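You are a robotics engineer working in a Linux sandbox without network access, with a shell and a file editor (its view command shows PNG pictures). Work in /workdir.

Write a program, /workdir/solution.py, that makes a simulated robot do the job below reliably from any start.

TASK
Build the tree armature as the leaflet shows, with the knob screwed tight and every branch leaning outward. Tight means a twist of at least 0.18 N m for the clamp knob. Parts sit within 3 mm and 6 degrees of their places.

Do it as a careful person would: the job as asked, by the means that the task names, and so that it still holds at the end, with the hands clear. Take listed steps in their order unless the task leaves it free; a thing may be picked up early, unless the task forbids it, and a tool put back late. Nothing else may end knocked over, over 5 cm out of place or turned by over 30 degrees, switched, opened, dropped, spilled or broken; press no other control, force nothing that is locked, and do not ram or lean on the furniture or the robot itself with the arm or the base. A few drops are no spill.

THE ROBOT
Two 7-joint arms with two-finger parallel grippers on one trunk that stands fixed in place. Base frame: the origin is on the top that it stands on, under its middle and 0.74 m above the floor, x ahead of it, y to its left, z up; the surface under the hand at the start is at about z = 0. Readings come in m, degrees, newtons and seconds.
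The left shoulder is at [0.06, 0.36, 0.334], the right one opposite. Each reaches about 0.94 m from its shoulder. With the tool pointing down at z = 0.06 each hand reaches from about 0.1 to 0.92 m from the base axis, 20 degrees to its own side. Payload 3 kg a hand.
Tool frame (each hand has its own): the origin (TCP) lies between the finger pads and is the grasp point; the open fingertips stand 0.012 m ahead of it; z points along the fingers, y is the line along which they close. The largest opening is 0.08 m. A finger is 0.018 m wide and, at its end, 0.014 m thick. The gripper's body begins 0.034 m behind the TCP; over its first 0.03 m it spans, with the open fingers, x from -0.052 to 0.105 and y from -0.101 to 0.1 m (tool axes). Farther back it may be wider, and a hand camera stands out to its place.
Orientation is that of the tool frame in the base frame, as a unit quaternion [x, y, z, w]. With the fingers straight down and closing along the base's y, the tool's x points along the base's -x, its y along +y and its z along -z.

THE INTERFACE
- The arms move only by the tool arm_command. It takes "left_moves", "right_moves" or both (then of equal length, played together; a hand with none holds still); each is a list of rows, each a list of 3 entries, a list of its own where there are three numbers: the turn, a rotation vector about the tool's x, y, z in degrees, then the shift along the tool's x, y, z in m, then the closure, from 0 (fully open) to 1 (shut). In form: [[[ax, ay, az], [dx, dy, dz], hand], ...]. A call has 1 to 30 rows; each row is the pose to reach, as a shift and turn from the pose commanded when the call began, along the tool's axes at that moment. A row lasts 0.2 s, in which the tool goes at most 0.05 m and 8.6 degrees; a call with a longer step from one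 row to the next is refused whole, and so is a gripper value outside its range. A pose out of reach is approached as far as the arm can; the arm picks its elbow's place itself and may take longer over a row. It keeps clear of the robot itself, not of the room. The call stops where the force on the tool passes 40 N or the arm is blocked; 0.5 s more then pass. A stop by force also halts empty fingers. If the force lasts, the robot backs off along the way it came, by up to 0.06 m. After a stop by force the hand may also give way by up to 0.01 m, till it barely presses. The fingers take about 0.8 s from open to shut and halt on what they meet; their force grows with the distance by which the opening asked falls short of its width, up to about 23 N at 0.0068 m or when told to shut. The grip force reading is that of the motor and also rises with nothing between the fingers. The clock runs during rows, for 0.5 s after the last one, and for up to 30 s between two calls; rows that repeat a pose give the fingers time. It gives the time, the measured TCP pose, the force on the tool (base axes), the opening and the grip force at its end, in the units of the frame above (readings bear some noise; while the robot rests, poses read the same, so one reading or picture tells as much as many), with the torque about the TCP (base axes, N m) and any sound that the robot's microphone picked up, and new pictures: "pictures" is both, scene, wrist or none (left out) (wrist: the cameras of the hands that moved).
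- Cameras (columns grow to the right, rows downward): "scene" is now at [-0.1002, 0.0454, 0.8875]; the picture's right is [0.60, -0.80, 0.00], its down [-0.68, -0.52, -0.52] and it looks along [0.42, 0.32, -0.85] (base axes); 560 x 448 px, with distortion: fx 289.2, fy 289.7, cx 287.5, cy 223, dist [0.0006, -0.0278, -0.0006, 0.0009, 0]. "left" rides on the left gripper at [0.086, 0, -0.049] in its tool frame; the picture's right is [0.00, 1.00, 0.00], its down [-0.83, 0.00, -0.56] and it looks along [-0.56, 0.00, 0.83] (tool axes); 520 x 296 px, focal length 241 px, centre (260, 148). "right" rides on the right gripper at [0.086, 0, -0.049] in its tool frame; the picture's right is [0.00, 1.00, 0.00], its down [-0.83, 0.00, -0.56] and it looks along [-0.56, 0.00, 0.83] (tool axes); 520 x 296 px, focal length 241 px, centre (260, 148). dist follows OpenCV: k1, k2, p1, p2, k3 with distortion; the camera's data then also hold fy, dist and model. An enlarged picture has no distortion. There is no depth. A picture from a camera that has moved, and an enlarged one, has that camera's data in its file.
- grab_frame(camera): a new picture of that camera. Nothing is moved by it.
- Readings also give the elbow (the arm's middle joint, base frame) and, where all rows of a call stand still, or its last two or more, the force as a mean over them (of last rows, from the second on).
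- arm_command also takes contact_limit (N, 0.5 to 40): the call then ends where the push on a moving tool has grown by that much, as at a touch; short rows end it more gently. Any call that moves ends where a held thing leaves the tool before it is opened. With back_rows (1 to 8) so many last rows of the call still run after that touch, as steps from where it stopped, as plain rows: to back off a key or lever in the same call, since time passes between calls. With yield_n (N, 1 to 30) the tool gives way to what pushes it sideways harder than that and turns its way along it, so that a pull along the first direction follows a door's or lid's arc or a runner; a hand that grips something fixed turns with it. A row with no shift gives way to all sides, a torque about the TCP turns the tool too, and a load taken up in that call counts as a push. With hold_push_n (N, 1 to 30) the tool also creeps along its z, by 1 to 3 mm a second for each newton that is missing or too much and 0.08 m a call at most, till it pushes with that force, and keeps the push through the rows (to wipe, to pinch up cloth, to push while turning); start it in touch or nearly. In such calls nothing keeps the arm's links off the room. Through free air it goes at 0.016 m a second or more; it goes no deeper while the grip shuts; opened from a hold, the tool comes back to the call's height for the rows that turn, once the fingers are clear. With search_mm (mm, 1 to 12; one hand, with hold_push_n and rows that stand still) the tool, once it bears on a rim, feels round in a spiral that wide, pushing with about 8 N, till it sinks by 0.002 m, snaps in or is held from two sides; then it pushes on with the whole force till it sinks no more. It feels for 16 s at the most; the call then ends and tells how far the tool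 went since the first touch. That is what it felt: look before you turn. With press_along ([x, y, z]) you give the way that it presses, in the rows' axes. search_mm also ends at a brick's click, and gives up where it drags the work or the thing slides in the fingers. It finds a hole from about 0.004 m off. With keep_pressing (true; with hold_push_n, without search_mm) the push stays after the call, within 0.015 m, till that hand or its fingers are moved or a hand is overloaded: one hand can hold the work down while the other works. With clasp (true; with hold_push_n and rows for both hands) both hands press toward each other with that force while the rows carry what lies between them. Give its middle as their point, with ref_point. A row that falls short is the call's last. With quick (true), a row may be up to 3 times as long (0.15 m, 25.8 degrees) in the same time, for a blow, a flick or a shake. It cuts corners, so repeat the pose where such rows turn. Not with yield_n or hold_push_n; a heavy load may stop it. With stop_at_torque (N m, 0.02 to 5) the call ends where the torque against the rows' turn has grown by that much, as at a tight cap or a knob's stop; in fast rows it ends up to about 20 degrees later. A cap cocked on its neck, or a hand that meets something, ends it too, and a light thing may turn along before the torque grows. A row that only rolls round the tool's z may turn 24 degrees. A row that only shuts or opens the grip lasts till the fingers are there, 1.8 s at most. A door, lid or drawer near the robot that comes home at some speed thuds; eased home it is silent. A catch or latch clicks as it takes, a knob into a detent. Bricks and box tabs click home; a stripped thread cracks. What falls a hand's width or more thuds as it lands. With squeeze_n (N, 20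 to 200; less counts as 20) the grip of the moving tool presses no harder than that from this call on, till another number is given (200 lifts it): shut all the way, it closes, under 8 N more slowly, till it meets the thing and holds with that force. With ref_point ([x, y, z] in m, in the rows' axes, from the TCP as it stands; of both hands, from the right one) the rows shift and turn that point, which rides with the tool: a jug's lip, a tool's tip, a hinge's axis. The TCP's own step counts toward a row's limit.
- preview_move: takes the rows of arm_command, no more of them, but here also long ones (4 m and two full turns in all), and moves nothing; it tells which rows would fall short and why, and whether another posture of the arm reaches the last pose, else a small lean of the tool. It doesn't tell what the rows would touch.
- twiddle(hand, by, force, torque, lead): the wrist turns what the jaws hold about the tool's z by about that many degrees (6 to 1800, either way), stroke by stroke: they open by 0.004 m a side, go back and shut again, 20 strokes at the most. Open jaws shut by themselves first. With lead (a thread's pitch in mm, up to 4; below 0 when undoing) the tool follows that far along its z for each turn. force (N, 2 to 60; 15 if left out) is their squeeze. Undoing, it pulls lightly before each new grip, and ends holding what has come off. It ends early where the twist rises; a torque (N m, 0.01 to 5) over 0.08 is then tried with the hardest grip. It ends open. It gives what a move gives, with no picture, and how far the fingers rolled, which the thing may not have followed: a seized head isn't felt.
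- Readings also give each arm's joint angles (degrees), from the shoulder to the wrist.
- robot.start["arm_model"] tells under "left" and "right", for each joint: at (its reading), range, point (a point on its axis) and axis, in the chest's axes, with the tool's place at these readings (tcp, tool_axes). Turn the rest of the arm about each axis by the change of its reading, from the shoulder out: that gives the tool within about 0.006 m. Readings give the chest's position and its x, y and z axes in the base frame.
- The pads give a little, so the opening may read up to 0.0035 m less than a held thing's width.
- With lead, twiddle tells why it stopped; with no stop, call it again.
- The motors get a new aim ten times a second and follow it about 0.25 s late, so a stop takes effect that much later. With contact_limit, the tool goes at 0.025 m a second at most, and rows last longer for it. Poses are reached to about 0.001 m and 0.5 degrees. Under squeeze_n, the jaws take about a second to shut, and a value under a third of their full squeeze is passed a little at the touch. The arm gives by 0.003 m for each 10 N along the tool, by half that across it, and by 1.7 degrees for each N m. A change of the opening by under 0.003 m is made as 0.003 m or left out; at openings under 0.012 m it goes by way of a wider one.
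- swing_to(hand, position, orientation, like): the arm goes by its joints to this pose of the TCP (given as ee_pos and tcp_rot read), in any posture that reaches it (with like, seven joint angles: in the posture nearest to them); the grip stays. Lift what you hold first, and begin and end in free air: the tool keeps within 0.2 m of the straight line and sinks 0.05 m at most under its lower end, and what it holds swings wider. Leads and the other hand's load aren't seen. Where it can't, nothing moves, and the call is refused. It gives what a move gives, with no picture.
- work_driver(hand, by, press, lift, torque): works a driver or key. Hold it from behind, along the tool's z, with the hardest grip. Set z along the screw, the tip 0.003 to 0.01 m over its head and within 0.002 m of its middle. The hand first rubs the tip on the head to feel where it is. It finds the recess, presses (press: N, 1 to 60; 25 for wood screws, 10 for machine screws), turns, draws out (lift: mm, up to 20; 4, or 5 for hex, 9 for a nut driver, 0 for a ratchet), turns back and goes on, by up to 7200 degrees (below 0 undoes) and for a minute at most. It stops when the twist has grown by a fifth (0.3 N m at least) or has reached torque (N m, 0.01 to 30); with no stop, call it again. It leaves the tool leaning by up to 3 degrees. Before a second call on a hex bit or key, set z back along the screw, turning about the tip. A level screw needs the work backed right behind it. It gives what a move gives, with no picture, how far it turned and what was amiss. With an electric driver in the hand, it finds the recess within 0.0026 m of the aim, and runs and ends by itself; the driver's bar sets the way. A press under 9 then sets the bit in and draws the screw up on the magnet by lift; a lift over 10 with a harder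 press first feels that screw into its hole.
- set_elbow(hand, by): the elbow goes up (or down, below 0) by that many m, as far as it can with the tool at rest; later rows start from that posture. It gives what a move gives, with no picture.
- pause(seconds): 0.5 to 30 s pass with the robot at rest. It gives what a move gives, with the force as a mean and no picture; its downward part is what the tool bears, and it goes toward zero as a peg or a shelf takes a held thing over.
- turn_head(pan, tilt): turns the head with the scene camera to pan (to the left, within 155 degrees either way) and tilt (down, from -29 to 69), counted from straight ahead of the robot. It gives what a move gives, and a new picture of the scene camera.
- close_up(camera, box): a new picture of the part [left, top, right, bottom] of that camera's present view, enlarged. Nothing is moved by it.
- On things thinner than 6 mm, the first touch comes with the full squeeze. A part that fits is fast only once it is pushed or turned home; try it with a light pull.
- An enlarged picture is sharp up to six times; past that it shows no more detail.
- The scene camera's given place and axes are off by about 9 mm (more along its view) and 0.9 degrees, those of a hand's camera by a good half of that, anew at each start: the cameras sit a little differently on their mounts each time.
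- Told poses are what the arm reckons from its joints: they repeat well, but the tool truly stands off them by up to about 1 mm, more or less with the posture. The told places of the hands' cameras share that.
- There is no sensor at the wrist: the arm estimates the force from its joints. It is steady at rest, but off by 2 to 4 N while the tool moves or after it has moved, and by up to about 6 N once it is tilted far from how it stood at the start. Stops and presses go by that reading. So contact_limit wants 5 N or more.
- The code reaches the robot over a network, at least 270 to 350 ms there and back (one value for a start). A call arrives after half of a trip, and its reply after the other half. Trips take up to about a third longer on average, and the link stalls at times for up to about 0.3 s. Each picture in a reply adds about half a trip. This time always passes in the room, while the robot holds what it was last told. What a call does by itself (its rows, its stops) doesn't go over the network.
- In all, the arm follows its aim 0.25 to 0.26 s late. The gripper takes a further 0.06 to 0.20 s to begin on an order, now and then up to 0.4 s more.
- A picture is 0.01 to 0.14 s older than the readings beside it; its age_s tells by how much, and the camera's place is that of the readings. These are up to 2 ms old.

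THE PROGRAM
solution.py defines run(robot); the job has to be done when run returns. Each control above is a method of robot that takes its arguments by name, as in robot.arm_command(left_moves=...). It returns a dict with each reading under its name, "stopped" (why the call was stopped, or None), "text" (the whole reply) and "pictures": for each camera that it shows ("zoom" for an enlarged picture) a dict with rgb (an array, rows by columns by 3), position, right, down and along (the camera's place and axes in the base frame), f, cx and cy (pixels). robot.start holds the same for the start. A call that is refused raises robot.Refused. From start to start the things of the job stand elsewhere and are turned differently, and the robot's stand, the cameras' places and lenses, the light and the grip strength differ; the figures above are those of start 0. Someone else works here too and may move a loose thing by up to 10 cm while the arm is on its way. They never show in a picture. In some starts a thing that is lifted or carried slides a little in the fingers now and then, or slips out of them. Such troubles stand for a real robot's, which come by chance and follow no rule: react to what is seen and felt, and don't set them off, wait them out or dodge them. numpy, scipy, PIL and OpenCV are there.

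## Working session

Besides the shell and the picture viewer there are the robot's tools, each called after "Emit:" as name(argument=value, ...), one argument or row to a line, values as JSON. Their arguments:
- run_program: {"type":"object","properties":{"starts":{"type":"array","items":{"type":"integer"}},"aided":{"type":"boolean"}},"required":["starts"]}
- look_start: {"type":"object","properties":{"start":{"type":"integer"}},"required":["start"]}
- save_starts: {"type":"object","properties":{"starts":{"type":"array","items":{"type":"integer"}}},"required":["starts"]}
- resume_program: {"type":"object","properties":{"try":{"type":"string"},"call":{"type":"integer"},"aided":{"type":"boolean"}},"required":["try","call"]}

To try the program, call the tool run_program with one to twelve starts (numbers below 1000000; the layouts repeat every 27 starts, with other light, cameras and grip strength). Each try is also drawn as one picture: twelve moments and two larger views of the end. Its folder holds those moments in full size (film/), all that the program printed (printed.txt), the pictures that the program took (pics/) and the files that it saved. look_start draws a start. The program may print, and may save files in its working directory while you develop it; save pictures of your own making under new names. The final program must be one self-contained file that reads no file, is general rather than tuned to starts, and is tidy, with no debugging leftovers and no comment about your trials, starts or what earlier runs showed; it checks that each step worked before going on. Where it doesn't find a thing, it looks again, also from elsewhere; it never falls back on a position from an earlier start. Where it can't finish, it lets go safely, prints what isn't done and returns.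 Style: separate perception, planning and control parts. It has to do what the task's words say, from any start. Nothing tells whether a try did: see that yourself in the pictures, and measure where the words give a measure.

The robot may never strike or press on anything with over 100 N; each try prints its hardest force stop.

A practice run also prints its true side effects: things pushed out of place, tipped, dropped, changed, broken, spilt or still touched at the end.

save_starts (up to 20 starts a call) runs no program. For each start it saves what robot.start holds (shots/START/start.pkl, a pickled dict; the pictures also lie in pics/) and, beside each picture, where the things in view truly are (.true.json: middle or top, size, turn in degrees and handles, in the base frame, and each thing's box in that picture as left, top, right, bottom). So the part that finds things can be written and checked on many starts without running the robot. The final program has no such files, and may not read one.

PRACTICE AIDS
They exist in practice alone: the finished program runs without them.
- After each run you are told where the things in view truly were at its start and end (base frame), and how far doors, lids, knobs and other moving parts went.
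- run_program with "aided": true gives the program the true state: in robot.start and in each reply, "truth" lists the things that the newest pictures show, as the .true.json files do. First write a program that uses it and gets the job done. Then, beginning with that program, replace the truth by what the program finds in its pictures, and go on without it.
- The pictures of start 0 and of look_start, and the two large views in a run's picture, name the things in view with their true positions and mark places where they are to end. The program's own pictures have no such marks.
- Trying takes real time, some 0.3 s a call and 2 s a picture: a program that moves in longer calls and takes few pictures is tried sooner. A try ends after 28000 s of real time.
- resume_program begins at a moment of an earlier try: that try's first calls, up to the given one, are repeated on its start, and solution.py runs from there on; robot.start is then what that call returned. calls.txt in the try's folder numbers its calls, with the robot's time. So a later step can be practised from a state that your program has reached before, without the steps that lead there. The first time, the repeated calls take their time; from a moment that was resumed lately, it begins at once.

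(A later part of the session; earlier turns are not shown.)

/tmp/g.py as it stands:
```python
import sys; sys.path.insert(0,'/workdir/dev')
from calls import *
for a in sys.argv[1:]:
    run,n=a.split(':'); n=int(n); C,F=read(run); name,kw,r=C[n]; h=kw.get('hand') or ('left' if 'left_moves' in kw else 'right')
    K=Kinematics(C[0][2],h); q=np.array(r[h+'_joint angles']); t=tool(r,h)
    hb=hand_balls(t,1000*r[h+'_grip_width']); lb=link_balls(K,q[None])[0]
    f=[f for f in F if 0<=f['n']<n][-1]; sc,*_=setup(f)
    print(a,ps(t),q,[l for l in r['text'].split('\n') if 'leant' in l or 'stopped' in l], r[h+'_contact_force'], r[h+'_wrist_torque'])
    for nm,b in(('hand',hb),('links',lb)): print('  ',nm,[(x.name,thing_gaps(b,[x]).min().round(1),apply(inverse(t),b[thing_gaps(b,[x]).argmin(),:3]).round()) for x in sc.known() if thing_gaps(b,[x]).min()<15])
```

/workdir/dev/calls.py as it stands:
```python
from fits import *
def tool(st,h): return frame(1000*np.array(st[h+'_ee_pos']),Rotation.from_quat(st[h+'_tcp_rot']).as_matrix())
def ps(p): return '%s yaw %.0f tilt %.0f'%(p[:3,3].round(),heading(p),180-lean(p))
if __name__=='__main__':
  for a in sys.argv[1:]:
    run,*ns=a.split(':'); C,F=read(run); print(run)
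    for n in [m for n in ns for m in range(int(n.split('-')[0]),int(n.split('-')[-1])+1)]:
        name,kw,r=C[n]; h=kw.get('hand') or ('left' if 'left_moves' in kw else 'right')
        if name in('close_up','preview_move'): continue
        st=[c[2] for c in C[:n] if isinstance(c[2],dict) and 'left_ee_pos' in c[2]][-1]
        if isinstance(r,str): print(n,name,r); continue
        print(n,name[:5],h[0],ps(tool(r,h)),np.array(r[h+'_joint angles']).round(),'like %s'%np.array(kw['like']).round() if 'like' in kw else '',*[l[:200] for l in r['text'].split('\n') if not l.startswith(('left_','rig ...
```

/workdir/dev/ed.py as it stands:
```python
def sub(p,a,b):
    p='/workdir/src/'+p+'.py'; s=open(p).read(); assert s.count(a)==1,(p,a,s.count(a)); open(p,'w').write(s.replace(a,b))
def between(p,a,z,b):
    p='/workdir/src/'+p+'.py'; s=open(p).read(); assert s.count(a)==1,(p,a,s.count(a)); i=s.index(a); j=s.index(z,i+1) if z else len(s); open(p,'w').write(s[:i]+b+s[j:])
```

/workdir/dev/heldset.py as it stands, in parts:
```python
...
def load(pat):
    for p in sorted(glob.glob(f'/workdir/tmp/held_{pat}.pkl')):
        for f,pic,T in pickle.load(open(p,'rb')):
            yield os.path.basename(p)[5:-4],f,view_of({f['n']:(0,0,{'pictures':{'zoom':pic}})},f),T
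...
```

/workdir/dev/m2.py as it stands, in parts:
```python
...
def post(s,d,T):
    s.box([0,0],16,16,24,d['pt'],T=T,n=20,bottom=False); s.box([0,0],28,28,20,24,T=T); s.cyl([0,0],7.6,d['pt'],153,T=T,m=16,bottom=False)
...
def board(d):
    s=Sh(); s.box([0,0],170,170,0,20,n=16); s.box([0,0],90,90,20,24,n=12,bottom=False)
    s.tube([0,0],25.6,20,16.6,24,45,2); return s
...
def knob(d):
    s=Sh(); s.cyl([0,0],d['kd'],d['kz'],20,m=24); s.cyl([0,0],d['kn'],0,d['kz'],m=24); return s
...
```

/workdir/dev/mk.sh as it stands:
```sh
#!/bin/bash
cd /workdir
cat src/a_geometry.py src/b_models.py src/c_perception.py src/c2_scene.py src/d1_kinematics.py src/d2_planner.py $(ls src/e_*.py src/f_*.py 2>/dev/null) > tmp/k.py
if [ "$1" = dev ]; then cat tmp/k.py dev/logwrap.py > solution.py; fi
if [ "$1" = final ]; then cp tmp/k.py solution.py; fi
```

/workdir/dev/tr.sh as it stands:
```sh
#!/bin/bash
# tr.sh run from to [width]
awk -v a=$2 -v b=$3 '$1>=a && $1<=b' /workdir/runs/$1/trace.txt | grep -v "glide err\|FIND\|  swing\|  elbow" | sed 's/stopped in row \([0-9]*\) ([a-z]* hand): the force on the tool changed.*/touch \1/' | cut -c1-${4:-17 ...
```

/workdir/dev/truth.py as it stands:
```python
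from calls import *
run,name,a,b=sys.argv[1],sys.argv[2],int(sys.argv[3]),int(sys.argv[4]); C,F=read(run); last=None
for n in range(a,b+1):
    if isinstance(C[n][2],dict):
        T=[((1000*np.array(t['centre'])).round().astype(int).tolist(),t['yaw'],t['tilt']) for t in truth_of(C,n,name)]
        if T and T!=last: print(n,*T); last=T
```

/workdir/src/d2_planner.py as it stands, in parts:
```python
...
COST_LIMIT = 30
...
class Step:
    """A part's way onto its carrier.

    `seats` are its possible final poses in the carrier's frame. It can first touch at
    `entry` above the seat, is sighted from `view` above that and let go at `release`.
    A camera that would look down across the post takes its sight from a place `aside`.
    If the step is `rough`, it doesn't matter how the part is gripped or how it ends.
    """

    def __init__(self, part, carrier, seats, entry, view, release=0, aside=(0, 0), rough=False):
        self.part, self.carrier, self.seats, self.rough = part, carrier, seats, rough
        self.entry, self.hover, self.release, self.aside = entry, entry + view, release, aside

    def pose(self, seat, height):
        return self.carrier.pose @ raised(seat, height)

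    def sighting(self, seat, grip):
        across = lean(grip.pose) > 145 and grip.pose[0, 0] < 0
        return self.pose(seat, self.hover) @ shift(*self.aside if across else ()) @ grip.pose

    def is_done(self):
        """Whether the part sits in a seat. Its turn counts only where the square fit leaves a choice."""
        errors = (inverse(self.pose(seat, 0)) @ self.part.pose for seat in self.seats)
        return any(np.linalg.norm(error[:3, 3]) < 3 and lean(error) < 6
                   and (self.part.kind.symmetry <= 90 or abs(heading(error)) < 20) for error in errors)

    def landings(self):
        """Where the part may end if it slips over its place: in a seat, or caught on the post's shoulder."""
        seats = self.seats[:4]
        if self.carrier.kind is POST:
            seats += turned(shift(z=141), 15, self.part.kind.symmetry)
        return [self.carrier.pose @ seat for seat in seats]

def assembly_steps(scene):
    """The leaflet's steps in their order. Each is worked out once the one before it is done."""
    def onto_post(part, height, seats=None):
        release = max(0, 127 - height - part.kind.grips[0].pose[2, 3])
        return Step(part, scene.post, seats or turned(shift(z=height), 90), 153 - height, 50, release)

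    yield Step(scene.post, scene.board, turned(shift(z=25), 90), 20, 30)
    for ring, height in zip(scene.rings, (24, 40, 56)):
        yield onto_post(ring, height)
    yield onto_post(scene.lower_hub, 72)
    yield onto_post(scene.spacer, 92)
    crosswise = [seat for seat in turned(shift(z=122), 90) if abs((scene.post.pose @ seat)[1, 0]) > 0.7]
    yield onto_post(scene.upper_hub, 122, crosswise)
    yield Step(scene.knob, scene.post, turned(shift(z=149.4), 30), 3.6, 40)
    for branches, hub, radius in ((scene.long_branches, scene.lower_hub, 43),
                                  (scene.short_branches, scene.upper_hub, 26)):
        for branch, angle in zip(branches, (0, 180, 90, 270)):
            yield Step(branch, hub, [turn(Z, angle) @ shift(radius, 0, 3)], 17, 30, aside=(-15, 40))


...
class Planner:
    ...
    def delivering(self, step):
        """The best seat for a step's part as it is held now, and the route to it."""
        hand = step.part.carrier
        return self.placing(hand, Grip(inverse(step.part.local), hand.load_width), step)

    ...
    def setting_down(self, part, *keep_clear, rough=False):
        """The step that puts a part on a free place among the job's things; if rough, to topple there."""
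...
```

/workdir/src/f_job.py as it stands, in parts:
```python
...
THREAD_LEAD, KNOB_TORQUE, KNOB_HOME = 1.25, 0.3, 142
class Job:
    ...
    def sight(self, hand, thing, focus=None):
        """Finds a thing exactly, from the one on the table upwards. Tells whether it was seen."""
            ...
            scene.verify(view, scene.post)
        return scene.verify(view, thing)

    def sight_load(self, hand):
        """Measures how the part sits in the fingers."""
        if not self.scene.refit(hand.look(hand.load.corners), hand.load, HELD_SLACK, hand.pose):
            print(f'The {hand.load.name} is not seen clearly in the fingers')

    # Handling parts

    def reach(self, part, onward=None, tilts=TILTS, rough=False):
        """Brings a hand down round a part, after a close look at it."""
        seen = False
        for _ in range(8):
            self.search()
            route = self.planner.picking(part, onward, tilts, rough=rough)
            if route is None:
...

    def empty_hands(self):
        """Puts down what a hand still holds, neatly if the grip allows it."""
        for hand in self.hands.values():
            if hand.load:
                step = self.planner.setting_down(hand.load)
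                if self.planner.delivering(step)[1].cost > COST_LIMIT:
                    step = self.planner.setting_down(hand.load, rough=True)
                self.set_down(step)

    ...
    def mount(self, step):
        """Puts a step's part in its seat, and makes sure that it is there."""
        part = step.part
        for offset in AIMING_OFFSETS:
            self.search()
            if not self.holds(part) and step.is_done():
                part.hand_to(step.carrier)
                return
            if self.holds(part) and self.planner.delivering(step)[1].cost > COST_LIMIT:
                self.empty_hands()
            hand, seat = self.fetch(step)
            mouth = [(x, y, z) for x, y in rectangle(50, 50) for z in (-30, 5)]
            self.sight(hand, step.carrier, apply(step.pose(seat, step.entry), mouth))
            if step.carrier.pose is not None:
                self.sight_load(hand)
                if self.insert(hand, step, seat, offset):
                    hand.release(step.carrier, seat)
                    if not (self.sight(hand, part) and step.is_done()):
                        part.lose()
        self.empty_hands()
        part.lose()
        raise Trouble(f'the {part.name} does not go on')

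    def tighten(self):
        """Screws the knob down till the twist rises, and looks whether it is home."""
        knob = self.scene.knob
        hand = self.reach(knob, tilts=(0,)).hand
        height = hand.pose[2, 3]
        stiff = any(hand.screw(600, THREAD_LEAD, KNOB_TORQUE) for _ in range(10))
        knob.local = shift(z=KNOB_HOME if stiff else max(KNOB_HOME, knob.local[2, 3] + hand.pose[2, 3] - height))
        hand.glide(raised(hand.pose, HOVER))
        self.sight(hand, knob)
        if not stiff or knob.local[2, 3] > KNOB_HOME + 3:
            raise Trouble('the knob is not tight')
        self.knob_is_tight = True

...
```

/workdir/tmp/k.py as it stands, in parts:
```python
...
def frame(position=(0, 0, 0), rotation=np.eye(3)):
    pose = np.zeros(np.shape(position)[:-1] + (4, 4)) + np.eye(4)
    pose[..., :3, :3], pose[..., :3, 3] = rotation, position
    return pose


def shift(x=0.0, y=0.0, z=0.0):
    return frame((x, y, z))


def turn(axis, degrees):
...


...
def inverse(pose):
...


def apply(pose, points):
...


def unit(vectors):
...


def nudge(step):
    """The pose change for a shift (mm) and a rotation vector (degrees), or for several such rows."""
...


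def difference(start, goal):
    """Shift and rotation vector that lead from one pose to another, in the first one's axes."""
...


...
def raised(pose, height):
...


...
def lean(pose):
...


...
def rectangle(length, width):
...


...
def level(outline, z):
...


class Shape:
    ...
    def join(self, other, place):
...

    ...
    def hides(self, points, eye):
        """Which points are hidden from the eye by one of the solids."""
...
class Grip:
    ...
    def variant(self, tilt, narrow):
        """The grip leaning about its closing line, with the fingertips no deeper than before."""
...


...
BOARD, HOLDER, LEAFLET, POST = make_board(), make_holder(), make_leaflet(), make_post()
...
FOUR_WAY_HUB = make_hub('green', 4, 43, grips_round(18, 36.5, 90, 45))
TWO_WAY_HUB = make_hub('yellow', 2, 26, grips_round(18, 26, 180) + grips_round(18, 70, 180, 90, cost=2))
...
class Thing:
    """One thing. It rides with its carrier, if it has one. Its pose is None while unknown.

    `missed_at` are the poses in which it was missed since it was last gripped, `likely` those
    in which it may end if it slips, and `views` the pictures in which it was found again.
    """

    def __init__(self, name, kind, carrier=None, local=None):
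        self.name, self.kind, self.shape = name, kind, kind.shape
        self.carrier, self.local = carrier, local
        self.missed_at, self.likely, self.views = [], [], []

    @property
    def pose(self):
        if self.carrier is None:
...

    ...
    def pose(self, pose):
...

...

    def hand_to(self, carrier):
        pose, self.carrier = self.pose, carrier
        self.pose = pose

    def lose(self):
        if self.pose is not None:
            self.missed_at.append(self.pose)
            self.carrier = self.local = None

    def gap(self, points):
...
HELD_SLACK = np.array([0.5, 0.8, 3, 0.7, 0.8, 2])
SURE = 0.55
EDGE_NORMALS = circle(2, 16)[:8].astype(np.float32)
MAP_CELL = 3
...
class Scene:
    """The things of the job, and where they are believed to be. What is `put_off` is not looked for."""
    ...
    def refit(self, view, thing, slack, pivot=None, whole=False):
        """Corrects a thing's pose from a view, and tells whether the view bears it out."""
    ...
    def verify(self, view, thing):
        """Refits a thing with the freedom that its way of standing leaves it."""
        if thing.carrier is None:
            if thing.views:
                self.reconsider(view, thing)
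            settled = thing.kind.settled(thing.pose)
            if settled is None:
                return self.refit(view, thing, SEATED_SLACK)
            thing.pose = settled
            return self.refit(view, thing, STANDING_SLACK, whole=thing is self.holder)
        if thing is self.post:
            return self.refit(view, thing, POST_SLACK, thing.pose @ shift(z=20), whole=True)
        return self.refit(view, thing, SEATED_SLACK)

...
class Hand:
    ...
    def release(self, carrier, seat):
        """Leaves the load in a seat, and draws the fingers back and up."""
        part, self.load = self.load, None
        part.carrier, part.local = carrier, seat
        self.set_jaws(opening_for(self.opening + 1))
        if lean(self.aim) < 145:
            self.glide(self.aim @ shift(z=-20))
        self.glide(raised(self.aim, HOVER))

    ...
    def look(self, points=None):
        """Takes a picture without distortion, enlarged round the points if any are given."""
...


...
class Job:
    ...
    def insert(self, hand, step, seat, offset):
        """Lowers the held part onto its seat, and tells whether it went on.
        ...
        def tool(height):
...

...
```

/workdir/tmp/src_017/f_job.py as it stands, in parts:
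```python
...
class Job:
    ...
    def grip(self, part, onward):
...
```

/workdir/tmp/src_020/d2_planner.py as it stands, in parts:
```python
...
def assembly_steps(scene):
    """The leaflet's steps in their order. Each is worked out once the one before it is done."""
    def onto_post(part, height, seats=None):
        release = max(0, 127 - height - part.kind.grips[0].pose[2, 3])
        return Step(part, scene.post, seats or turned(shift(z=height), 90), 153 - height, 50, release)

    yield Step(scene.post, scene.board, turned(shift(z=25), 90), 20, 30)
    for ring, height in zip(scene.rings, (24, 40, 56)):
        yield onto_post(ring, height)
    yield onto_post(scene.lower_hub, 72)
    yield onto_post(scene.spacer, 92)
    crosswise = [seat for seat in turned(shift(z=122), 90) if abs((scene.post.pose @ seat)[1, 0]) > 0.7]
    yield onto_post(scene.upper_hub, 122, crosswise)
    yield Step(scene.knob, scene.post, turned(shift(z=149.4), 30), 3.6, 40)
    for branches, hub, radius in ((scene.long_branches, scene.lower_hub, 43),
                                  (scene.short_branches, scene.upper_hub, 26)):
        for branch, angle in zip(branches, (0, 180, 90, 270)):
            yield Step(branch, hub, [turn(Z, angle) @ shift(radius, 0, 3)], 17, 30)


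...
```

```bash
cd /workdir/dev; ./tr.sh 022_start83 443 612 150 | grep -v "fit  board\|fit  holder"| cut -c1-150; echo ...; ./tr.sh 022_start83 1086 1140 150 | cut -c1-150
```

```text
443 1075s STOPPED arm_command stopped in row 4 (left hand): the held thing left the tool; the commanded pose is now the measured one
443 1075s TROUBLE order the long branch has slipped out of the left hand
460 1101s RECOVER long branch 3 [476.  580.4  53.5] lean 4 ['0.94/362 [476. 580.  53.]', '0.94/362 [476. 580.  53.]', '0.94/362 [476. 581.  54.]', '0.
466 1129s   fit  long branch 1.00/92 [ 0.4 -0.3  0.  -0.3 -0.4 -0.4] at [444.7 579.7   4. ] 
466 1129s   verified long branch True [476.2 580.1  53.9] lean 3
468 1143s   feel err [-0.2 -0.2 -0.2  0.3  0.1  0.2] at [499.  580.3  89. ] F [ 0.1 -0.6  1.1] w 18.0 
468 1143s REACH long branch left tilt 18 yaw -179 cost 2.0 [-35.8  22.6  11.  126.  -15.2  49.8 -12.2]
469 1145s   grip True at [498.8 580.5  89.2] F [-0.9  0.   1.8] w 9.5 30.5
476 1156s   fit  post 0.84/262 [ 0.6 -0.3  0.1  0.4 -0.1 -0.4] at [403.1 175.8  24.9] 
476 1156s   fit  four-way hub 1.00/112 [-0.5  0.3 -0.   0.2  0.3  0.1] at [403.1 173.   96.4] 
477 1156s   fit held long branch 0.95/83 [-0.1 -0.1 -1.   0.3 -0.3 -0.6] at [360.8 195.8 148.2] 
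479 1162s   feel err [  5.1   0.8 -18.3  -0.6   0.2   0.2] at [395.8 258.6 206.5] F [-2.2 -0.1  1.3] w 9.5 touch 9
480 1164s INSERT long branch False ((0, 0),) tilt 12 [ 1.5  1.2 47.   0.4 -0.   0.1]
484 1166s   fit  post 0.89/290 [-0.3 -0.3 -0.2 -0.2 -0.2 -0.1] at [406.  180.5  25. ] 
484 1166s   fit  four-way hub 0.97/110 [ 0.1 -0.1 -0.4 -0.6 -0.5 -0.2] at [405.6 177.3  96.2] 
485 1166s   fit held long branch 0.88/82 [ 0.3 -0.5  2.2 -0.1  0.5 -0.1] at [363.2 194.4 145.1] 
487 1172s   feel err [  3.5  -0.2 -16.7  -0.6  -0.    0.2] at [403.9 265.5 206. ] F [-2.5 -0.8  1.2] w 9.5 touch 9
488 1173s INSERT long branch False ((0, 0),) tilt 12 [ 1.9  0.2 50.1 -0.2 -0.3  0.2]
492 1175s   fit  post 0.90/289 [ 0.1 -0.3  0.4  0.   0.1 -0.2] at [410.1 184.5  24.8] 
492 1175s   fit  four-way hub 0.99/109 [ 0.  -0.   0.3  0.1  0.3 -0.1] at [409.5 181.5  96.3] 
493 1175s   fit held long branch 0.95/81 [-0.1 -0.1 -1.3 -0.2 -0.2  0.4] at [366.9 202.4 147.3] 
495 1181s   feel err [  5.9   0.9 -20.6   0.    0.1   0.1] at [411.3 269.3 206.5] F [-5.6 -0.3  2.9] w 9.5 touch 8
496 1183s INSERT long branch False ((1.2, 0),) tilt 12 [ 2.9 -1.  44.2 -0.3 -0.4  0.6]
500 1185s   fit  post 0.93/291 [-0.   0.1 -0.2 -0.1  0.   0. ] at [415.2 189.6  25. ] 
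500 1185s   fit  four-way hub 0.98/112 [ 0.  -0.1  0.  -0.1 -0.1 -0.1] at [414.2 186.7  96.6] 
501 1185s   fit held long branch 0.93/82 [-0.   0.4  2.9  0.3 -0.1  0.5] at [373.6 207.4 143.4] 
503 1191s   feel err [  4.1  -0.4 -16.3  -0.   -0.4  -0.3] at [423.6 273.  206.2] F [-4.8 -0.7 -0.3] w 9.5 touch 9
504 1192s INSERT long branch False ((-1.2, 0),) tilt 12 [ 0.9 -1.5 50.9 -0.8 -0.7  0.7]
508 1194s   fit  post 0.91/301 [0.4 0.  0.3 0.1 0.1 0.3] at [421.4 195.   24.6] 
508 1194s   fit  four-way hub 0.97/118 [ 0.  -0.   0.3  0.2  0.1 -0. ] at [420.3 192.2  96.4] 
509 1194s   fit held long branch 0.90/83 [ 0.1 -0.4  1.1 -0.1 -0.1 -0.7] at [380.5 215.8 146.7] 
511 1200s   feel err [  5.5  -0.1 -18.3   0.5   0.    0. ] at [434.5 279.1 205.9] F [-3.6  0.   1.1] w 9.5 touch 9
512 1202s INSERT long branch False ((0, 1.2),) tilt 12 [ 1.3  0.1 46.6 -0.4 -0.1  0.4]
516 1204s   fit  post 0.92/291 [ 0.  -0.  -0.1 -0.  -0.1  0.1] at [426.  198.6  24.6] 
516 1204s   fit  four-way hub 1.00/114 [ 0.   0.  -0.   0.  -0.1 -0. ] at [424.7 195.8  96.4] 
517 1204s   fit held long branch 0.98/83 [ 0.  -0.1  2.1 -0.3 -0.2 -0.4] at [387.5 224.4 144.6] 
519 1210s   feel err [  3.8   0.3 -16.   -0.8  -0.3  -0. ] at [445.8 283.1 205.3] F [-5.7  1.1  1.5] w 9.5 touch 9
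520 1212s INSERT long branch False ((0, -1.2),) tilt 12 [ 2.5 -0.2 49.9  0.4 -0.4 -0.1]
524 1214s   fit  post 0.95/285 [ 0.1  0.   0.   0.  -0.2  0. ] at [428.5 200.5  24.4] 
524 1214s   fit  four-way hub 1.00/104 [ 0.   0.1  0.2  0.3 -0.1  0. ] at [427.2 197.4  96.4] 
525 1214s   fit held long branch 0.95/84 [ 0.1 -0.2  0.3  0.2  0.2  1.1] at [394.8 228.  146.6] 
527 1220s   feel err [  5.   -1.9 -17.9   1.5  -0.   -0.3] at [451.2 286.  204.2] F [ 0.1 -1.   0.7] w 9.5 touch 9
528 1222s INSERT long branch False ((2.4, 0),) tilt 13 [ 3.7 -4.1 47.3 -1.4 -0.   0.7]
532 1224s   fit  post 0.95/286 [-0.8 -0.2  0.1  0.1  0.2  0.1] at [427.8 199.9  24.6] 
532 1224s   fit  four-way hub 1.00/114 [ 0.1 -0.   0.2 -0.2 -0.3 -0. ] at [426.7 196.8  96.8] 
533 1224s   fit held long branch 0.80/84 [-0.3  0.1 -4.  -0.4 -1.5  0.5] at [393.5 235.1 150.4] 
535 1230s   feel err [  6.    2.  -20.3  -1.2   0.    0.8] at [446.4 281.2 202.3] F [-4.7  2.5  2.1] w 9.6 touch 9
536 1231s INSERT long branch False ((-2.4, 0),) tilt 14 [-1.4  3.8 45.3  0.7 -0.  -0.6]
540 1233s   fit  post 0.95/296 [ 0.5  0.2  0.3 -0.2  0.4  0.2] at [428.4 199.9  25. ] 
540 1233s   fit  four-way hub 0.98/93 [-0.1 -0.2 -0.1 -0.1 -0.  -0.3] at [427.  197.5  97.1] 
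541 1233s   fit held long branch 0.95/82 [ 0.  -0.1  1.   0.2  0.2 -0.7] at [397.9 230.  146.5] 
543 1239s   feel err [  5.8   0.5 -18.4  -0.1   0.3  -0.3] at [446.6 285.3 201.1] F [-5.8  1.5  2.5] w 9.5 touch 9
544 1241s INSERT long branch False ((0, 2.4),) tilt 15 [ 0.9  2.2 46.8 -0.2 -0.   0.5]
548 1243s   fit  post 0.94/294 [-0.1  0.  -0.1  0.   0.1  0.1] at [428.8 199.8  25. ] 
548 1243s   fit  four-way hub 0.99/115 [ 0.3 -0.3  0.8  0.1 -0.2 -0.3] at [427.1 197.3  97.8] 
549 1243s   fit held long branch 0.96/83 [ 0.1  0.  -1.  -0.1  0.5 -0. ] at [398.4 231.6 148.8] 
551 1249s   feel err [  5.5  -0.7 -22.5  -0.1  -0.    0.1] at [453.5 284.9 204.2] F [-5.5  1.9  2.1] w 9.6 touch 8
552 1250s INSERT long branch False ((0, -2.4),) tilt 14 [ 1.8 -3.1 42.7 -0.3 -0.3 -0.1]
557 1264s   feel err [-0.   0.7 -0.4  0.3 -0.  -0.2] at [361.8 -23.7  80.3] F [ 0.9 -0.7  1.9] w 9.5 
559 1267s SET DOWN long branch False
559 1267s TROUBLE mount the long branch does not go on
575 1291s RECOVER long branch 3 [360.  -11.2   4.2] lean 60 ['0.95/435 [360. -11.   4.]', '0.92/435 [360. -11.   4.]', '0.91/435 [359. -10.   5.]', '0
585 1330s   fit  long branch 0.99/141 [-0.5 -0.3  0.1 -0.4  0.9 -0.1] at [359.9  48.    3.3] 
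585 1330s   verified long branch True [359.8 -11.    4. ] lean 60
587 1346s   feel err [-0.1  0.2  0.1  0.1 -0.1  0. ] at [360.  -19.9  20.9] F [-0.9  0.8  1. ] w 22.1 
587 1346s REACH long branch right tilt 43 yaw 90 cost 4.0 [ 82.8  31.2 -36.9 143.8 123.   50.3  27.2]
588 1347s   grip True at [360.  -19.9  21. ] F [-1.1  0.9  1.2] w 8.5 30.2
595 1359s   fit  post 0.81/269 [-0.3 -0.5 -0.2  0.1 -0.6 -0.1] at [429.2 199.6  24.8] 
595 1359s   fit  four-way hub 0.94/101 [-0.4  0.6 -0.4  0.1  0.1  0.5] at [428.1 196.5  97.2] 
596 1359s   fit held long branch 0.93/50 [-0.3  0.2 -2.9  0.2 -0.6 -0.2] at [395.  233.7 151. ] 
598 1364s   feel err [ -8.9  -0.1 -27.9   0.    0.2  -0. ] at [443.2 252.9 192.9] F [1.7 1.8 2.4] w 8.3 touch 7
599 1366s INSERT long branch False ((0, 0),) tilt 19 [ 3.1  0.1 37.5  0.   0.1  0.1]
603 1368s   fit  post 0.81/302 [ 0.2  0.1 -0.4  0.1  0.1 -0. ] at [429.1 199.8  24.4] 
603 1368s   fit  four-way hub 0.90/116 [-0.3  0.  -0.3  0.1  0.8 -0. ] at [428.3 197.1  96.5] 
604 1368s   fit held long branch 0.98/52 [-0.3 -0.1 -4.8 -0.  -0.6  0.1] at [395.9 231.1 152.5] 
606 1374s   feel err [-0.9  1.3 -0.8 -0.5  0.1  0.2] at [441.6 252.4 169.3] F [-1.2 -0.5  0.8] w 8.5 
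606 1374s INSERT long branch True ((0, 0),) tilt 19 [ 0.6  2.  -3.   0.5  0.  -0. ]
610 1378s   fit  post 0.61/114 [ 0.2  0.1 -0.4  0.2  1.1 -0.3] at [428.9 199.6  24. ] 
610 1378s   fit  long branch 0.61/98 [ -1.6   3.8  -1.3 -12.2  -2.6   9.4] at [436.1 238.9  99.5] 
610 1378s MOUNTED long branch wall 4236
...
1086 2408s SET DOWN long branch False
1086 2408s MADE ROOM long branch
1102 2434s RECOVER long branch 3 [280.1 619.8  19.4] lean 136 ['0.94/459 [280. 620.  19.]', '0.94/459 [280. 620.  19.]', '0.94/459 [280. 620.  20.]', 
1108 2459s   fit  long branch 0.91/185 [ 1.6  0.1 -0.   0.2 -1.3  0.5] at [257.6 569.9  37.9] 
1108 2459s   verified long branch True [281.  620.6  18.7] lean 138
1110 2472s   feel err [-0.  -0.2 -0.2 -0.1 -0.3  0.2] at [299.4 658.9  17.9] F [ 0.  -0.1  1.2] w 21.6 
1110 2472s REACH long branch left tilt 34 yaw -114 cost 3.6 [-54.6  27.8   1.5 133.3   4.7  52.4   8. ]
1111 2474s   grip True at [299.3 659.   17.9] F [-0.1 -1.   2.3] w 8.5 29.8
1113 2478s   no direct swing left [-52.2  -6.3  -1.2 124.7   3.9  95.4  10.8] [ -90.5    2.7   69.9  133.    69.6  121.7 -135. ] [ 0.   0.   0.  14.7 
1124 2492s   fit  post 0.50/156 [ 0.2  0.3 -0.1  0.1  2.7  0.2] at [427.8 201.   25.2] FAILED
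1124 2492s   fit  four-way hub 0.00/0 [-0. -0.  0.  0. -0. -0.] at [427.6 197.1  97. ] FAILED
1125 2492s   fit held long branch 0.89/65 [ 0.1 -0.7  5.5  0.1  0.3  0. ] at [436.1 230.7 150.4] 
1127 2499s   feel err [-0.4  0.5 -0.3  0.3 -0.3 -0.2] at [456.6 296.8 181.7] F [-0.8  2.2  1.9] w 9.2 
1127 2499s INSERT long branch True ((0, 0),) tilt 101 [ 0.   0.1 -3.4  0.2  0.3 -0.3]
1128 2500s SOUND heard: thud
1132 2504s   fit  post 0.63/61 [ 0.2  0.5  0.4  1.7 -5.1 -0.8] at [427.8 203.8  25.8] 
1132 2504s   fit  long branch 0.76/40 [-0.1 -0.1 -0.1  1.2 -0.5  0.2] at [439.9 234.4 104.4] 
1132 2504s MOUNTED long branch wall 7208
1134 2509s   no direct swing left [ -85.9    6.9   63.3  130.7   67.   120.6 -133.7] [-41.4 -25.7  -2.4 143.7  -1.2  62.  -43. ] [ 0.  12.2 30.3 33.2 
```

```bash
cd /workdir/dev; python truth.py 022_start83 "board" 470 512 | cut -c1-100; python truth.py 022_start83 "long branch" 474 490 | cut -c1-200; python fits.py 022_start83:476/post 022_start83:477/long 022_start83:484/post 022_start83:485/long; python calls.py 022_start83:477-481 | cut -c1-400; python /tmp/g.py 022_start83:479
```

```text
470 ([402, 176, 23], -85.0, 0)
478 ([404, 178, 23], -87.0, 0)
479 ([406, 180, 23], -88.0, 0)
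486 ([408, 183, 23], -90.0, 0)
487 ([409, 184, 23], -91.0, 0)
494 ([413, 188, 23], -94.0, 0)
495 ([413, 188, 23], -95.0, 0)
496 ([414, 189, 23], -95.0, 0)
502 ([419, 193, 23], -98.0, 0)
503 ([420, 195, 23], -99.0, 0)
504 ([421, 195, 23], -100.0, 0)
510 ([424, 198, 23], -102.0, 0)
511 ([425, 198, 23], -103.0, 0)
474 ([408, 97, 147], -86.0, 6) ([358, 221, 202], 94.0, 4) ([478, 543, 55], 2.0, 3) ([479, 505, 55], 2.0, 3)
478 ([414, 101, 148], -88.0, 7) ([395, 238, 201], 92.0, 4) ([478, 543, 55], 2.0, 3) ([479, 505, 55], 2.0, 3)
479 ([414, 103, 148], -89.0, 7) ([395, 240, 170], 93.0, 4) ([478, 543, 55], 2.0, 3) ([479, 505, 55], 2.0, 3)
480 ([414, 102, 148], -89.0, 7) ([396, 239, 202], 93.0, 4) ([478, 543, 55], 2.0, 3) ([479, 505, 55], 2.0, 3)
482 ([408, 101, 147], -89.0, 6) ([360, 220, 201], 93.0, 4) ([478, 543, 55], 2.0, 3) ([479, 505, 55], 2.0, 3)
486 ([414, 107, 148], -91.0, 6) ([402, 245, 203], 90.0, 4) ([478, 543, 55], 2.0, 3) ([479, 505, 55], 2.0, 3)
487 ([414, 108, 149], -92.0, 6) ([402, 246, 170], 89.0, 4) ([478, 543, 55], 2.0, 3) ([479, 505, 55], 2.0, 3)
488 ([414, 108, 148], -92.0, 6) ([403, 246, 204], 90.0, 4) ([478, 543, 55], 2.0, 3) ([479, 505, 55], 2.0, 3)
490 ([408, 105, 147], -92.0, 6) ([365, 228, 199], 90.0, 4) ([478, 543, 55], 2.0, 3) ([479, 505, 55], 2.0, 3)
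022_start83
478 arm_c l [396. 257. 238.] yaw -87 tilt 12 [ 14. -28.  -0. 163.  17.  43.  94.] 
479 arm_c l [396. 259. 206.] yaw -87 tilt 12 [ 15. -24.  -1. 165.  19.  37.  91.]  stopped in row 9 (left hand): the force on the tool changed by as much as was asked; the commanded pose now lies on the row's line, as far along as the tool got
480 arm_c l [396. 258. 239.] yaw -87 tilt 12 [ 13. -29.   0. 163.  17.  43.  94.] 
022_start83:479 [396. 259. 206.] yaw -87 tilt 12 [ 14.6 -23.7  -1.  165.   19.4  37.   91.2] ["stopped in row 9 (left hand): the force on the tool changed by as much as was asked; the commanded pose now lies on the row's line, as far along as the tool got"] [-2.2, -0.1, 1.3] [-0.05, -0.19, -0.04]
   hand [('long branch', np.float64(-5.9), array([ 11.,  42., -45.]))]
   links []
```

View /workdir/tmp/m.png

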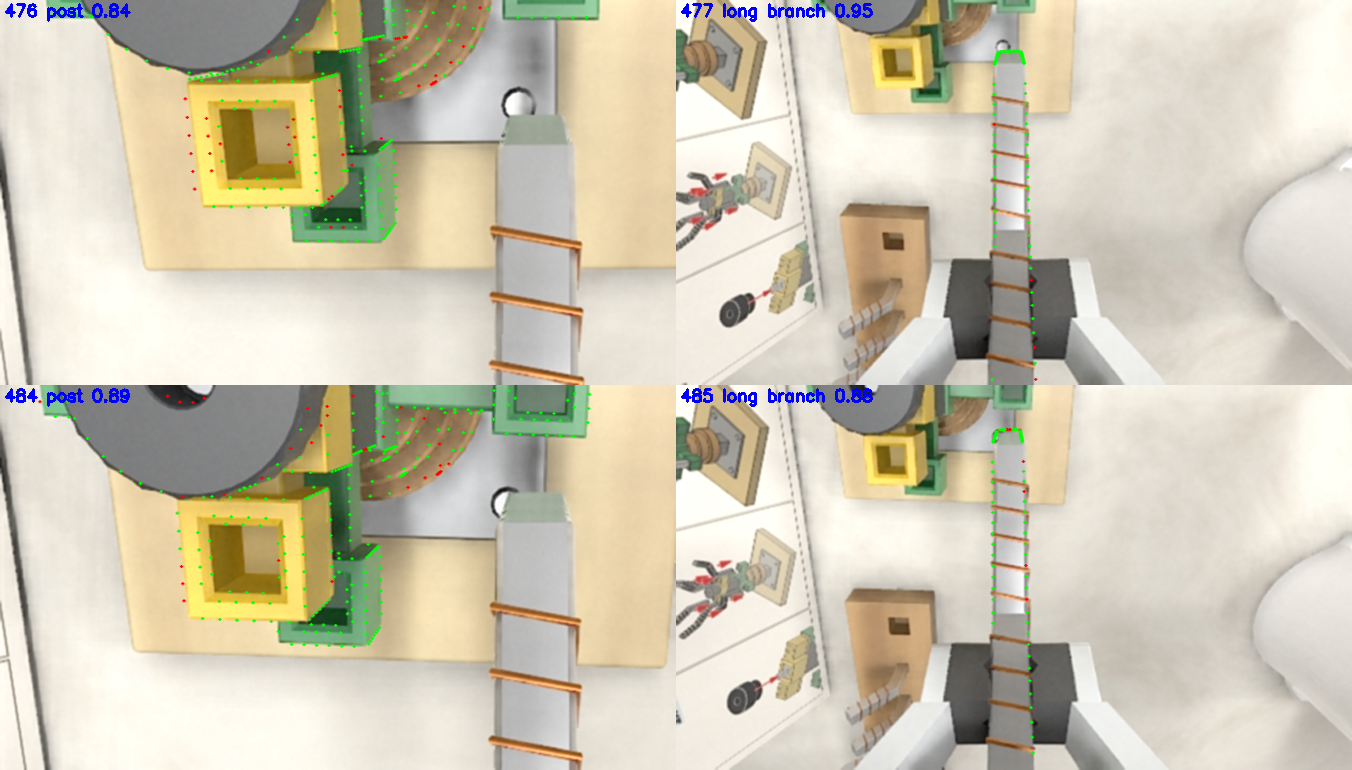

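```bash
cd /workdir/dev; ./mk.sh; cat > /tmp/v.py <<'E'
import sys; sys.path.insert(0,'/workdir/tmp')
from k import *
np.set_printoptions(precision=1,suppress=True,linewidth=200)
mount=frame((86,0,-49),np.c_[(0,1,0),(-.83,0,-.56),(-.56,0,.83)])
sc=Scene(); sc.board.pose=np.eye(4); sc.post.carrier=sc.board; sc.post.local=shift(z=25)
for t,z in zip([*sc.rings,sc.lower_hub,sc.spacer,sc.upper_hub,sc.knob],(24,40,56,72,92,122,142)): t.carrier=sc.post; t.local=shift(z=z)
tree=[sc.post,*sc.small_parts]
for br,hub,r in ((sc.long_branches[0],sc.lower_hub,43),(sc.short_branches[0],sc.upper_hub,26)):
  for ang in ((0,90) if r==43 else (0,)):
    for tilt in (-30,-15,0,15,30):
        g=br.kind.grips[1].variant(tilt,False); out=[]
        for aside in ((-15,40),(0,40),(0,30),(4,40)):
            seat=turn(Z,ang)@shift(r,0,3); tool=hub.pose@raised(seat,47)@shift(*aside)@g.pose
            pts=apply(hub.pose@seat,level(rectangle(18,18),17)); cam=tool@mount; l=apply(inverse(cam),pts); px=l[:,:2]/l[:,2:]*241+(260,148)
            hid=np.any([t.shape.hides(apply(inverse(t.pose),pts+.3*Z),apply(inverse(t.pose),cam[:3,3])) for t in tree],0)
            out.append('%s row %3.0f..%3.0f hid %d'%(aside,px[:,1].min(),px[:,1].max(),hid.sum()))
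        print(br.name[:5],ang,tilt,' | '.join(out))
E
python /tmp/v.py
```

```text
long  0 -30 (-15, 40) row -45.. -3 hid 2 | (0, 40) row -92..-37 hid 2 | (0, 30) row -92..-37 hid 2 | (4, 40) row -107..-48 hid 2
long  0 -15 (-15, 40) row  16.. 47 hid 2 | (0, 40) row -16.. 21 hid 2 | (0, 30) row -16.. 21 hid 2 | (4, 40) row -25.. 14 hid 2
long  0 0 (-15, 40) row  63.. 89 hid 2 | (0, 40) row  39.. 68 hid 1 | (0, 30) row  39.. 68 hid 1 | (4, 40) row  32.. 62 hid 1
long  0 15 (-15, 40) row 102..125 hid 1 | (0, 40) row  82..106 hid 1 | (0, 30) row  82..106 hid 1 | (4, 40) row  77..101 hid 1
long  0 30 (-15, 40) row 139..160 hid 1 | (0, 40) row 122..143 hid 0 | (0, 30) row 122..143 hid 0 | (4, 40) row 117..138 hid 0
long  90 -30 (-15, 40) row -45.. -3 hid 1 | (0, 40) row -92..-37 hid 0 | (0, 30) row -92..-37 hid 0 | (4, 40) row -107..-48 hid 0
long  90 -15 (-15, 40) row  16.. 47 hid 0 | (0, 40) row -16.. 21 hid 0 | (0, 30) row -16.. 21 hid 0 | (4, 40) row -25.. 14 hid 0
long  90 0 (-15, 40) row  63.. 89 hid 0 | (0, 40) row  39.. 68 hid 0 | (0, 30) row  39.. 68 hid 0 | (4, 40) row  32.. 62 hid 0
long  90 15 (-15, 40) row 102..125 hid 0 | (0, 40) row  82..106 hid 0 | (0, 30) row  82..106 hid 0 | (4, 40) row  77..101 hid 0
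long  90 30 (-15, 40) row 139..160 hid 0 | (0, 40) row 122..143 hid 0 | (0, 30) row 122..143 hid 0 | (4, 40) row 117..138 hid 0
short 0 -30 (-15, 40) row  70.. 92 hid 3 | (0, 40) row  45.. 74 hid 3 | (0, 30) row  45.. 74 hid 3 | (4, 40) row  38.. 68 hid 1
short 0 -15 (-15, 40) row 102..124 hid 2 | (0, 40) row  79..106 hid 2 | (0, 30) row  79..106 hid 2 | (4, 40) row  73..100 hid 1
short 0 0 (-15, 40) row 133..155 hid 2 | (0, 40) row 112..137 hid 1 | (0, 30) row 112..137 hid 2 | (4, 40) row 106..131 hid 1
short 0 15 (-15, 40) row 161..184 hid 1 | (0, 40) row 141..165 hid 1 | (0, 30) row 141..165 hid 1 | (4, 40) row 135..159 hid 1
short 0 30 (-15, 40) row 191..214 hid 1 | (0, 40) row 171..195 hid 1 | (0, 30) row 171..195 hid 1 | (4, 40) row 165..189 hid 1
```

```bash
cd /workdir/dev; python - <<'E'
from ed import *
between('d2_planner','''    `entry` above the seat, is sighted''','''    def is_done(self):''','''    `entry` above the seat, is sighted from `view` above that and let go at `release`.
    If the step is `rough`, it doesn't matter how the part is gripped or how it ends.
    """

    def __init__(self, part, carrier, seats, entry, view, release=0, rough=False):
        self.part, self.carrier, self.seats, self.rough = part, carrier, seats, rough
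        self.entry, self.hover, self.release = entry, entry + view, release

    def pose(self, seat, height):
        return self.carrier.pose @ raised(seat, height)

    def sighting(self, seat, grip):
        """The tool pose from which the camera sees the post past the part, or a hub's socket past the post."""
        camera_side, aside = grip.pose[:3, 0], (0, 0, 0)
        if self.carrier.kind is POST and lean(grip.pose) > 120:
            aside = -70 * max(camera_side[2], 0) * unit(camera_side * (1, 1, 0))
        elif self.carrier.kind in (FOUR_WAY_HUB, TWO_WAY_HUB) and lean(grip.pose) > 145 and camera_side[0] < 0:
            aside = (2, 40, 0)
        return self.pose(seat, self.hover) @ frame(aside) @ grip.pose

''')
sub('d2_planner',', 17, 30, aside=(-15, 40))',', 17, 30)')
sub('b_models','''    `missed_at` are the poses in which it was missed since it was last gripped, `likely` those
    in which it may end if it slips, and `views` the pictures in which it was found again.
    """
''','''    `local` is its pose on the carrier, and `seat` the one in which it was put there. `missed_at`
    are the poses in which it was missed since it was last gripped, `likely` those in which it
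    may end if it slips, and `views` the pictures in which it was found again.
    """
''')
sub('b_models','''        self.carrier, self.local = carrier, local
        self.missed_at''','''        self.carrier, self.local, self.seat = carrier, local, local
        self.missed_at''')
sub('b_models','''    def hand_to(self, carrier):
        pose, self.carrier = self.pose, carrier
        self.pose = pose
''','''    def put(self, carrier, seat):
        self.carrier, self.local, self.seat = carrier, seat, seat

    def hand_to(self, carrier):
        self.put(carrier, inverse(carrier.pose) @ self.pose)
''')
sub('b_models','''            self.carrier = self.local = None
''','''            self.put(None, None)
''')
sub('e_control','''        part.carrier, part.local = carrier, seat
''','''        part.put(carrier, seat)
''')
sub('c2_scene','''        if thing is self.post:
            return self.refit''','''        thing.local = thing.seat @ nudge(difference(thing.seat, thing.local) * MEMORY)
        if thing is self.post:
            return self.refit''')
sub('c2_scene','''        """Refits a thing with the freedom that its way of standing leaves it."""
''','''        """Refits a thing with the freedom that its way of standing leaves it.

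        The fit of a seated thing begins nearer to its seat than the last one ended, lest errors add up.
        """
''')
sub('c_perception','SURE = 0.55\n','SURE, MEMORY = 0.55, 0.7\n')
sub('f_job','''        knob.local = shift(z=KNOB_HOME if stiff else max(KNOB_HOME, knob.local[2, 3] + hand.pose[2, 3] - height))
''','''        reckoned = max(KNOB_HOME, knob.local[2, 3] + hand.pose[2, 3] - height)
        knob.put(knob.carrier, shift(z=KNOB_HOME if stiff else reckoned))
''')
between('f_job','    def sight_load(self, hand):','    # Handling parts','''    def sight_load(self, hand):
        """Measures how the part sits in the fingers, and tells whether it was seen clearly."""
        return self.scene.refit(hand.look(hand.load.corners), hand.load, HELD_SLACK, hand.pose)

''')
sub('f_job','''                if self.planner.delivering(step)[1].cost > COST_LIMIT:
                    step = self.planner.setting_down(hand.load, rough=True)
''','''                if rough or self.planner.delivering(step)[1].cost > COST_LIMIT:
                    hand.load.put(hand, hand.load.seat)
                    step = self.planner.setting_down(hand.load, rough=True)
''')
sub('f_job','def empty_hands(self):','def empty_hands(self, rough=False):')
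sub('f_job','''            if step.carrier.pose is not None:
                self.sight_load(hand)
                if self.insert(hand, step, seat, offset):
                    hand.release(step.carrier, seat)
                    if not (self.sight(hand, part) and step.is_done()):
                        part.lose()
        self.empty_hands()
        part.lose()
''','''            if step.carrier.pose is None:
                continue
            seen = self.sight_load(hand)
            if self.insert(hand, step, seat, offset):
                hand.release(step.carrier, seat)
                if not (self.sight(hand, part) and step.is_done()):
                    part.lose()
            elif not seen:
                self.empty_hands(rough=True)
        self.empty_hands()
        part.lose()
''')
E
for s in 81 85 90 91 94; do echo == $s; grep "MOUNTED knob\|MOUNTED.*branch\|TROUBLE\|INJECTED\|SOUND\|STOPPED arm\|MADE\|SET DOWN\|INSERT.*branch False" ../runs/022_start$s/trace.txt | sed 's/STOPPED arm_command stopped in//; s/INSERT \(.*\) False.*/INSERT \1 False/' | cut -c1-95 | awk '{k=$3 $4 $5 $6 $7; if(k==p){c++}else{if(c)print "   (+" c ")"; c=0; print}; p=k}' | awk '/MOUNTED knob/{f=1} f' | head -40; done
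```

```text
== 81
299 557s MOUNTED knob wall 1442
327 768s INJECTED DROP ('long branch', 'side') [408.5 758.8 145.3]
330 773s TROUBLE order the long branch has slipped out of the left hand
357 846s  row 4 (left hand): the held thing left the tool; the commanded pose is now the measur
357 846s TROUBLE order the long branch has slipped out of the left hand
397 935s MOUNTED long branch wall 2768
421 974s MOUNTED long branch wall 2884
445 1015s MOUNTED long branch wall 3071
469 1054s MOUNTED long branch wall 3239
481 1077s INJECTED DROP ('short branch', 'side') [396.4 606.5 135.6]
484 1082s TROUBLE order the short branch has slipped out of the left hand
501 1107s TROUBLE make_room the short branch is out of reach
   (+5)
625 1572s MOUNTED short branch wall 4830
668 1732s SET DOWN short branch False
668 1732s MADE ROOM short branch
700 1832s SET DOWN short branch False
700 1832s MADE ROOM short branch
730 1924s SET DOWN short branch False
730 1924s MADE ROOM short branch
762 2024s SET DOWN short branch False
762 2024s MADE ROOM short branch
794 2118s SET DOWN short branch False
794 2118s MADE ROOM short branch
824 2196s SET DOWN short branch False
824 2196s MADE ROOM short branch
856 2280s SET DOWN short branch False
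856 2280s MADE ROOM short branch
856 2280s TROUBLE reach the short branch is not seen clearly
889 2374s SET DOWN short branch False
889 2374s MADE ROOM short branch
921 2467s SET DOWN short branch False
921 2467s MADE ROOM short branch
951 2553s SET DOWN short branch False
951 2553s MADE ROOM short branch
983 2650s SET DOWN short branch False
983 2650s MADE ROOM short branch
1015 2742s SET DOWN short branch False
1015 2742s MADE ROOM short branch
1047 2838s SET DOWN short branch False
== 85
282 546s MOUNTED knob wall 1389
310 760s INJECTED DROP ('long branch', 'side') [463.  673.5 107.3]
313 765s TROUBLE order the long branch has slipped out of the left hand
347 856s SET DOWN long branch False
347 856s MADE ROOM long branch
391 952s MOUNTED long branch wall 2795
412 994s INSERT long branch False
   (+4)
452 1053s SET DOWN long branch False
   (+1)
484 1153s MADE ROOM long branch
514 1249s SET DOWN long branch False
514 1249s MADE ROOM long branch
553 1379s SET DOWN long branch False
553 1379s MADE ROOM long branch
596 1518s SET DOWN long branch False
596 1518s MADE ROOM long branch
628 1618s SET DOWN long branch False
628 1618s MADE ROOM long branch
628 1618s TROUBLE reach the long branch is not seen clearly
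654 1695s  row 4 (left hand): the held thing left the tool; the commanded pose is now the measu
654 1695s TROUBLE order the long branch has slipped out of the left hand
702 1820s  row 7 (left hand): the force on the tool passed its limit at 40 N (the readings are 
702 1820s TROUBLE glide the left hand did not get through: stopped in row 7 (left hand): the fo
711 1843s SET DOWN long branch [360.  320.    4.5]
719 1863s TROUBLE reach the fingers did not get round the long branch
752 1965s SET DOWN long branch [360.  320.    4.5]
752 1965s MADE ROOM long branch
762 1992s  row 3 (left hand): the held thing left the tool; the commanded pose is now the measu
762 1992s TROUBLE order the long branch has slipped out of the left hand
820 2111s TROUBLE mount there is no way for the long branch to its place
829 2134s SET DOWN long branch [360.  320.    4.5]
853 2176s  row 4 (left hand): the held thing left the tool; the commanded pose is now the measu
853 2176s SOUND heard: thud
853 2176s TROUBLE order the long branch has slipped out of the left hand
877 2217s MOUNTED long branch wall 6399
898 2256s SOUND heard: thud
937 2375s SET DOWN long branch False
937 2375s MADE ROOM long branch
974 2496s SET DOWN long branch False
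== 90
628 1580s MOUNTED knob wall 5691
664 1813s INJECTED DROP ('long branch', 'side') [425.1 671.6 117. ]
667 1818s TROUBLE order the long branch has slipped out of the left hand
707 1908s MOUNTED long branch wall 6808
728 1947s SOUND heard: thud
757 2019s  row 9 (left hand): the held thing left the tool; the commanded pose is now the measu
757 2019s SOUND heard: thud, thud
757 2019s TROUBLE order the long branch has slipped out of the left hand
800 2124s SET DOWN long branch [380.   40.    4.5]
800 2124s MADE ROOM long branch
826 2172s INSERT long branch False
   (+5)
878 2231s MOUNTED long branch wall 7599
907 2280s MOUNTED long branch wall 7731
918 2302s  row 4 (left hand): the held thing left the tool; the commanded pose is now the measu
918 2302s TROUBLE order the long branch has slipped out of the left hand
952 2406s SET DOWN long branch False
952 2406s MADE ROOM long branch
991 2491s MOUNTED long branch wall 8268
1003 2512s INJECTED DROP ('short branch', 'side') [424.2 507.5  99.8]
1006 2517s TROUBLE order the short branch has slipped out of the left hand
1037 2614s  row 9 (left hand): the force on the tool passed its limit at 40 N (the readings are
1037 2614s TROUBLE glide the left hand did not get through: stopped in row 9 (left hand): the f
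1045 2632s SET DOWN short branch False
   (+1)
1081 2721s MADE ROOM short branch
1113 2809s SET DOWN short branch False
1113 2809s MADE ROOM short branch
1118 2817s TROUBLE search not found: short branch
1146 2860s MOUNTED short branch wall 9424
1151 2868s TROUBLE search not found: short branch
== 91
273 530s MOUNTED knob wall 1391
301 750s INJECTED DROP ('long branch', 'side') [432.  639.8 149.9]
304 755s TROUBLE order the long branch has slipped out of the left hand
344 847s MOUNTED long branch wall 2522
368 889s MOUNTED long branch wall 2664
392 930s MOUNTED long branch wall 2788
413 969s SOUND heard: thud
431 994s TROUBLE make_room the long branch is out of reach
   (+6)
533 1342s INJECTED DROP ('short branch', 'side') [389.3 493.4  99.9]
536 1347s TROUBLE order the short branch has slipped out of the left hand
553 1375s TROUBLE make_room the short branch is out of reach
588 1484s INSERT short branch False
600 1498s MOUNTED short branch wall 4412
624 1537s MOUNTED short branch wall 4555
644 1595s TROUBLE make_room the long branch is out of reach
   (+5)
752 2012s SET DOWN long branch False
752 2012s MADE ROOM long branch
791 2135s SET DOWN long branch [220.  660.    4.5]
791 2135s MADE ROOM long branch
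811 2174s  row 7 (left hand): the held thing left the tool; the commanded pose is now the measu
811 2174s SOUND heard: thud
811 2174s TROUBLE order the long branch has slipped out of the left hand
== 94
369 704s MOUNTED knob wall 1818
405 937s INJECTED DROP ('long branch', 'side') [425.6 641.2 144.2]
408 942s TROUBLE order the long branch has slipped out of the left hand
442 1037s SET DOWN long branch False
442 1037s MADE ROOM long branch
480 1128s MOUNTED long branch wall 3483
504 1169s MOUNTED long branch wall 3599
525 1208s SOUND heard: thud
543 1234s TROUBLE make_room the long branch is out of reach
   (+6)
662 1626s MOUNTED long branch wall 5146
674 1647s INJECTED DROP ('short branch', 'side') [409.2 489.  121.2]
677 1652s TROUBLE order the short branch has slipped out of the left hand
694 1678s TROUBLE make_room the short branch is out of reach
   (+5)
793 1970s MOUNTED short branch wall 5972
825 2084s TROUBLE reach the fingers did not get round the long branch
842 2111s TROUBLE make_room the long branch is out of reach
   (+2)
904 2348s TROUBLE reach the fingers did not get round the long branch
926 2409s TROUBLE make_room the long branch is out of reach
954 2562s TROUBLE reach the fingers did not get round the long branch
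```

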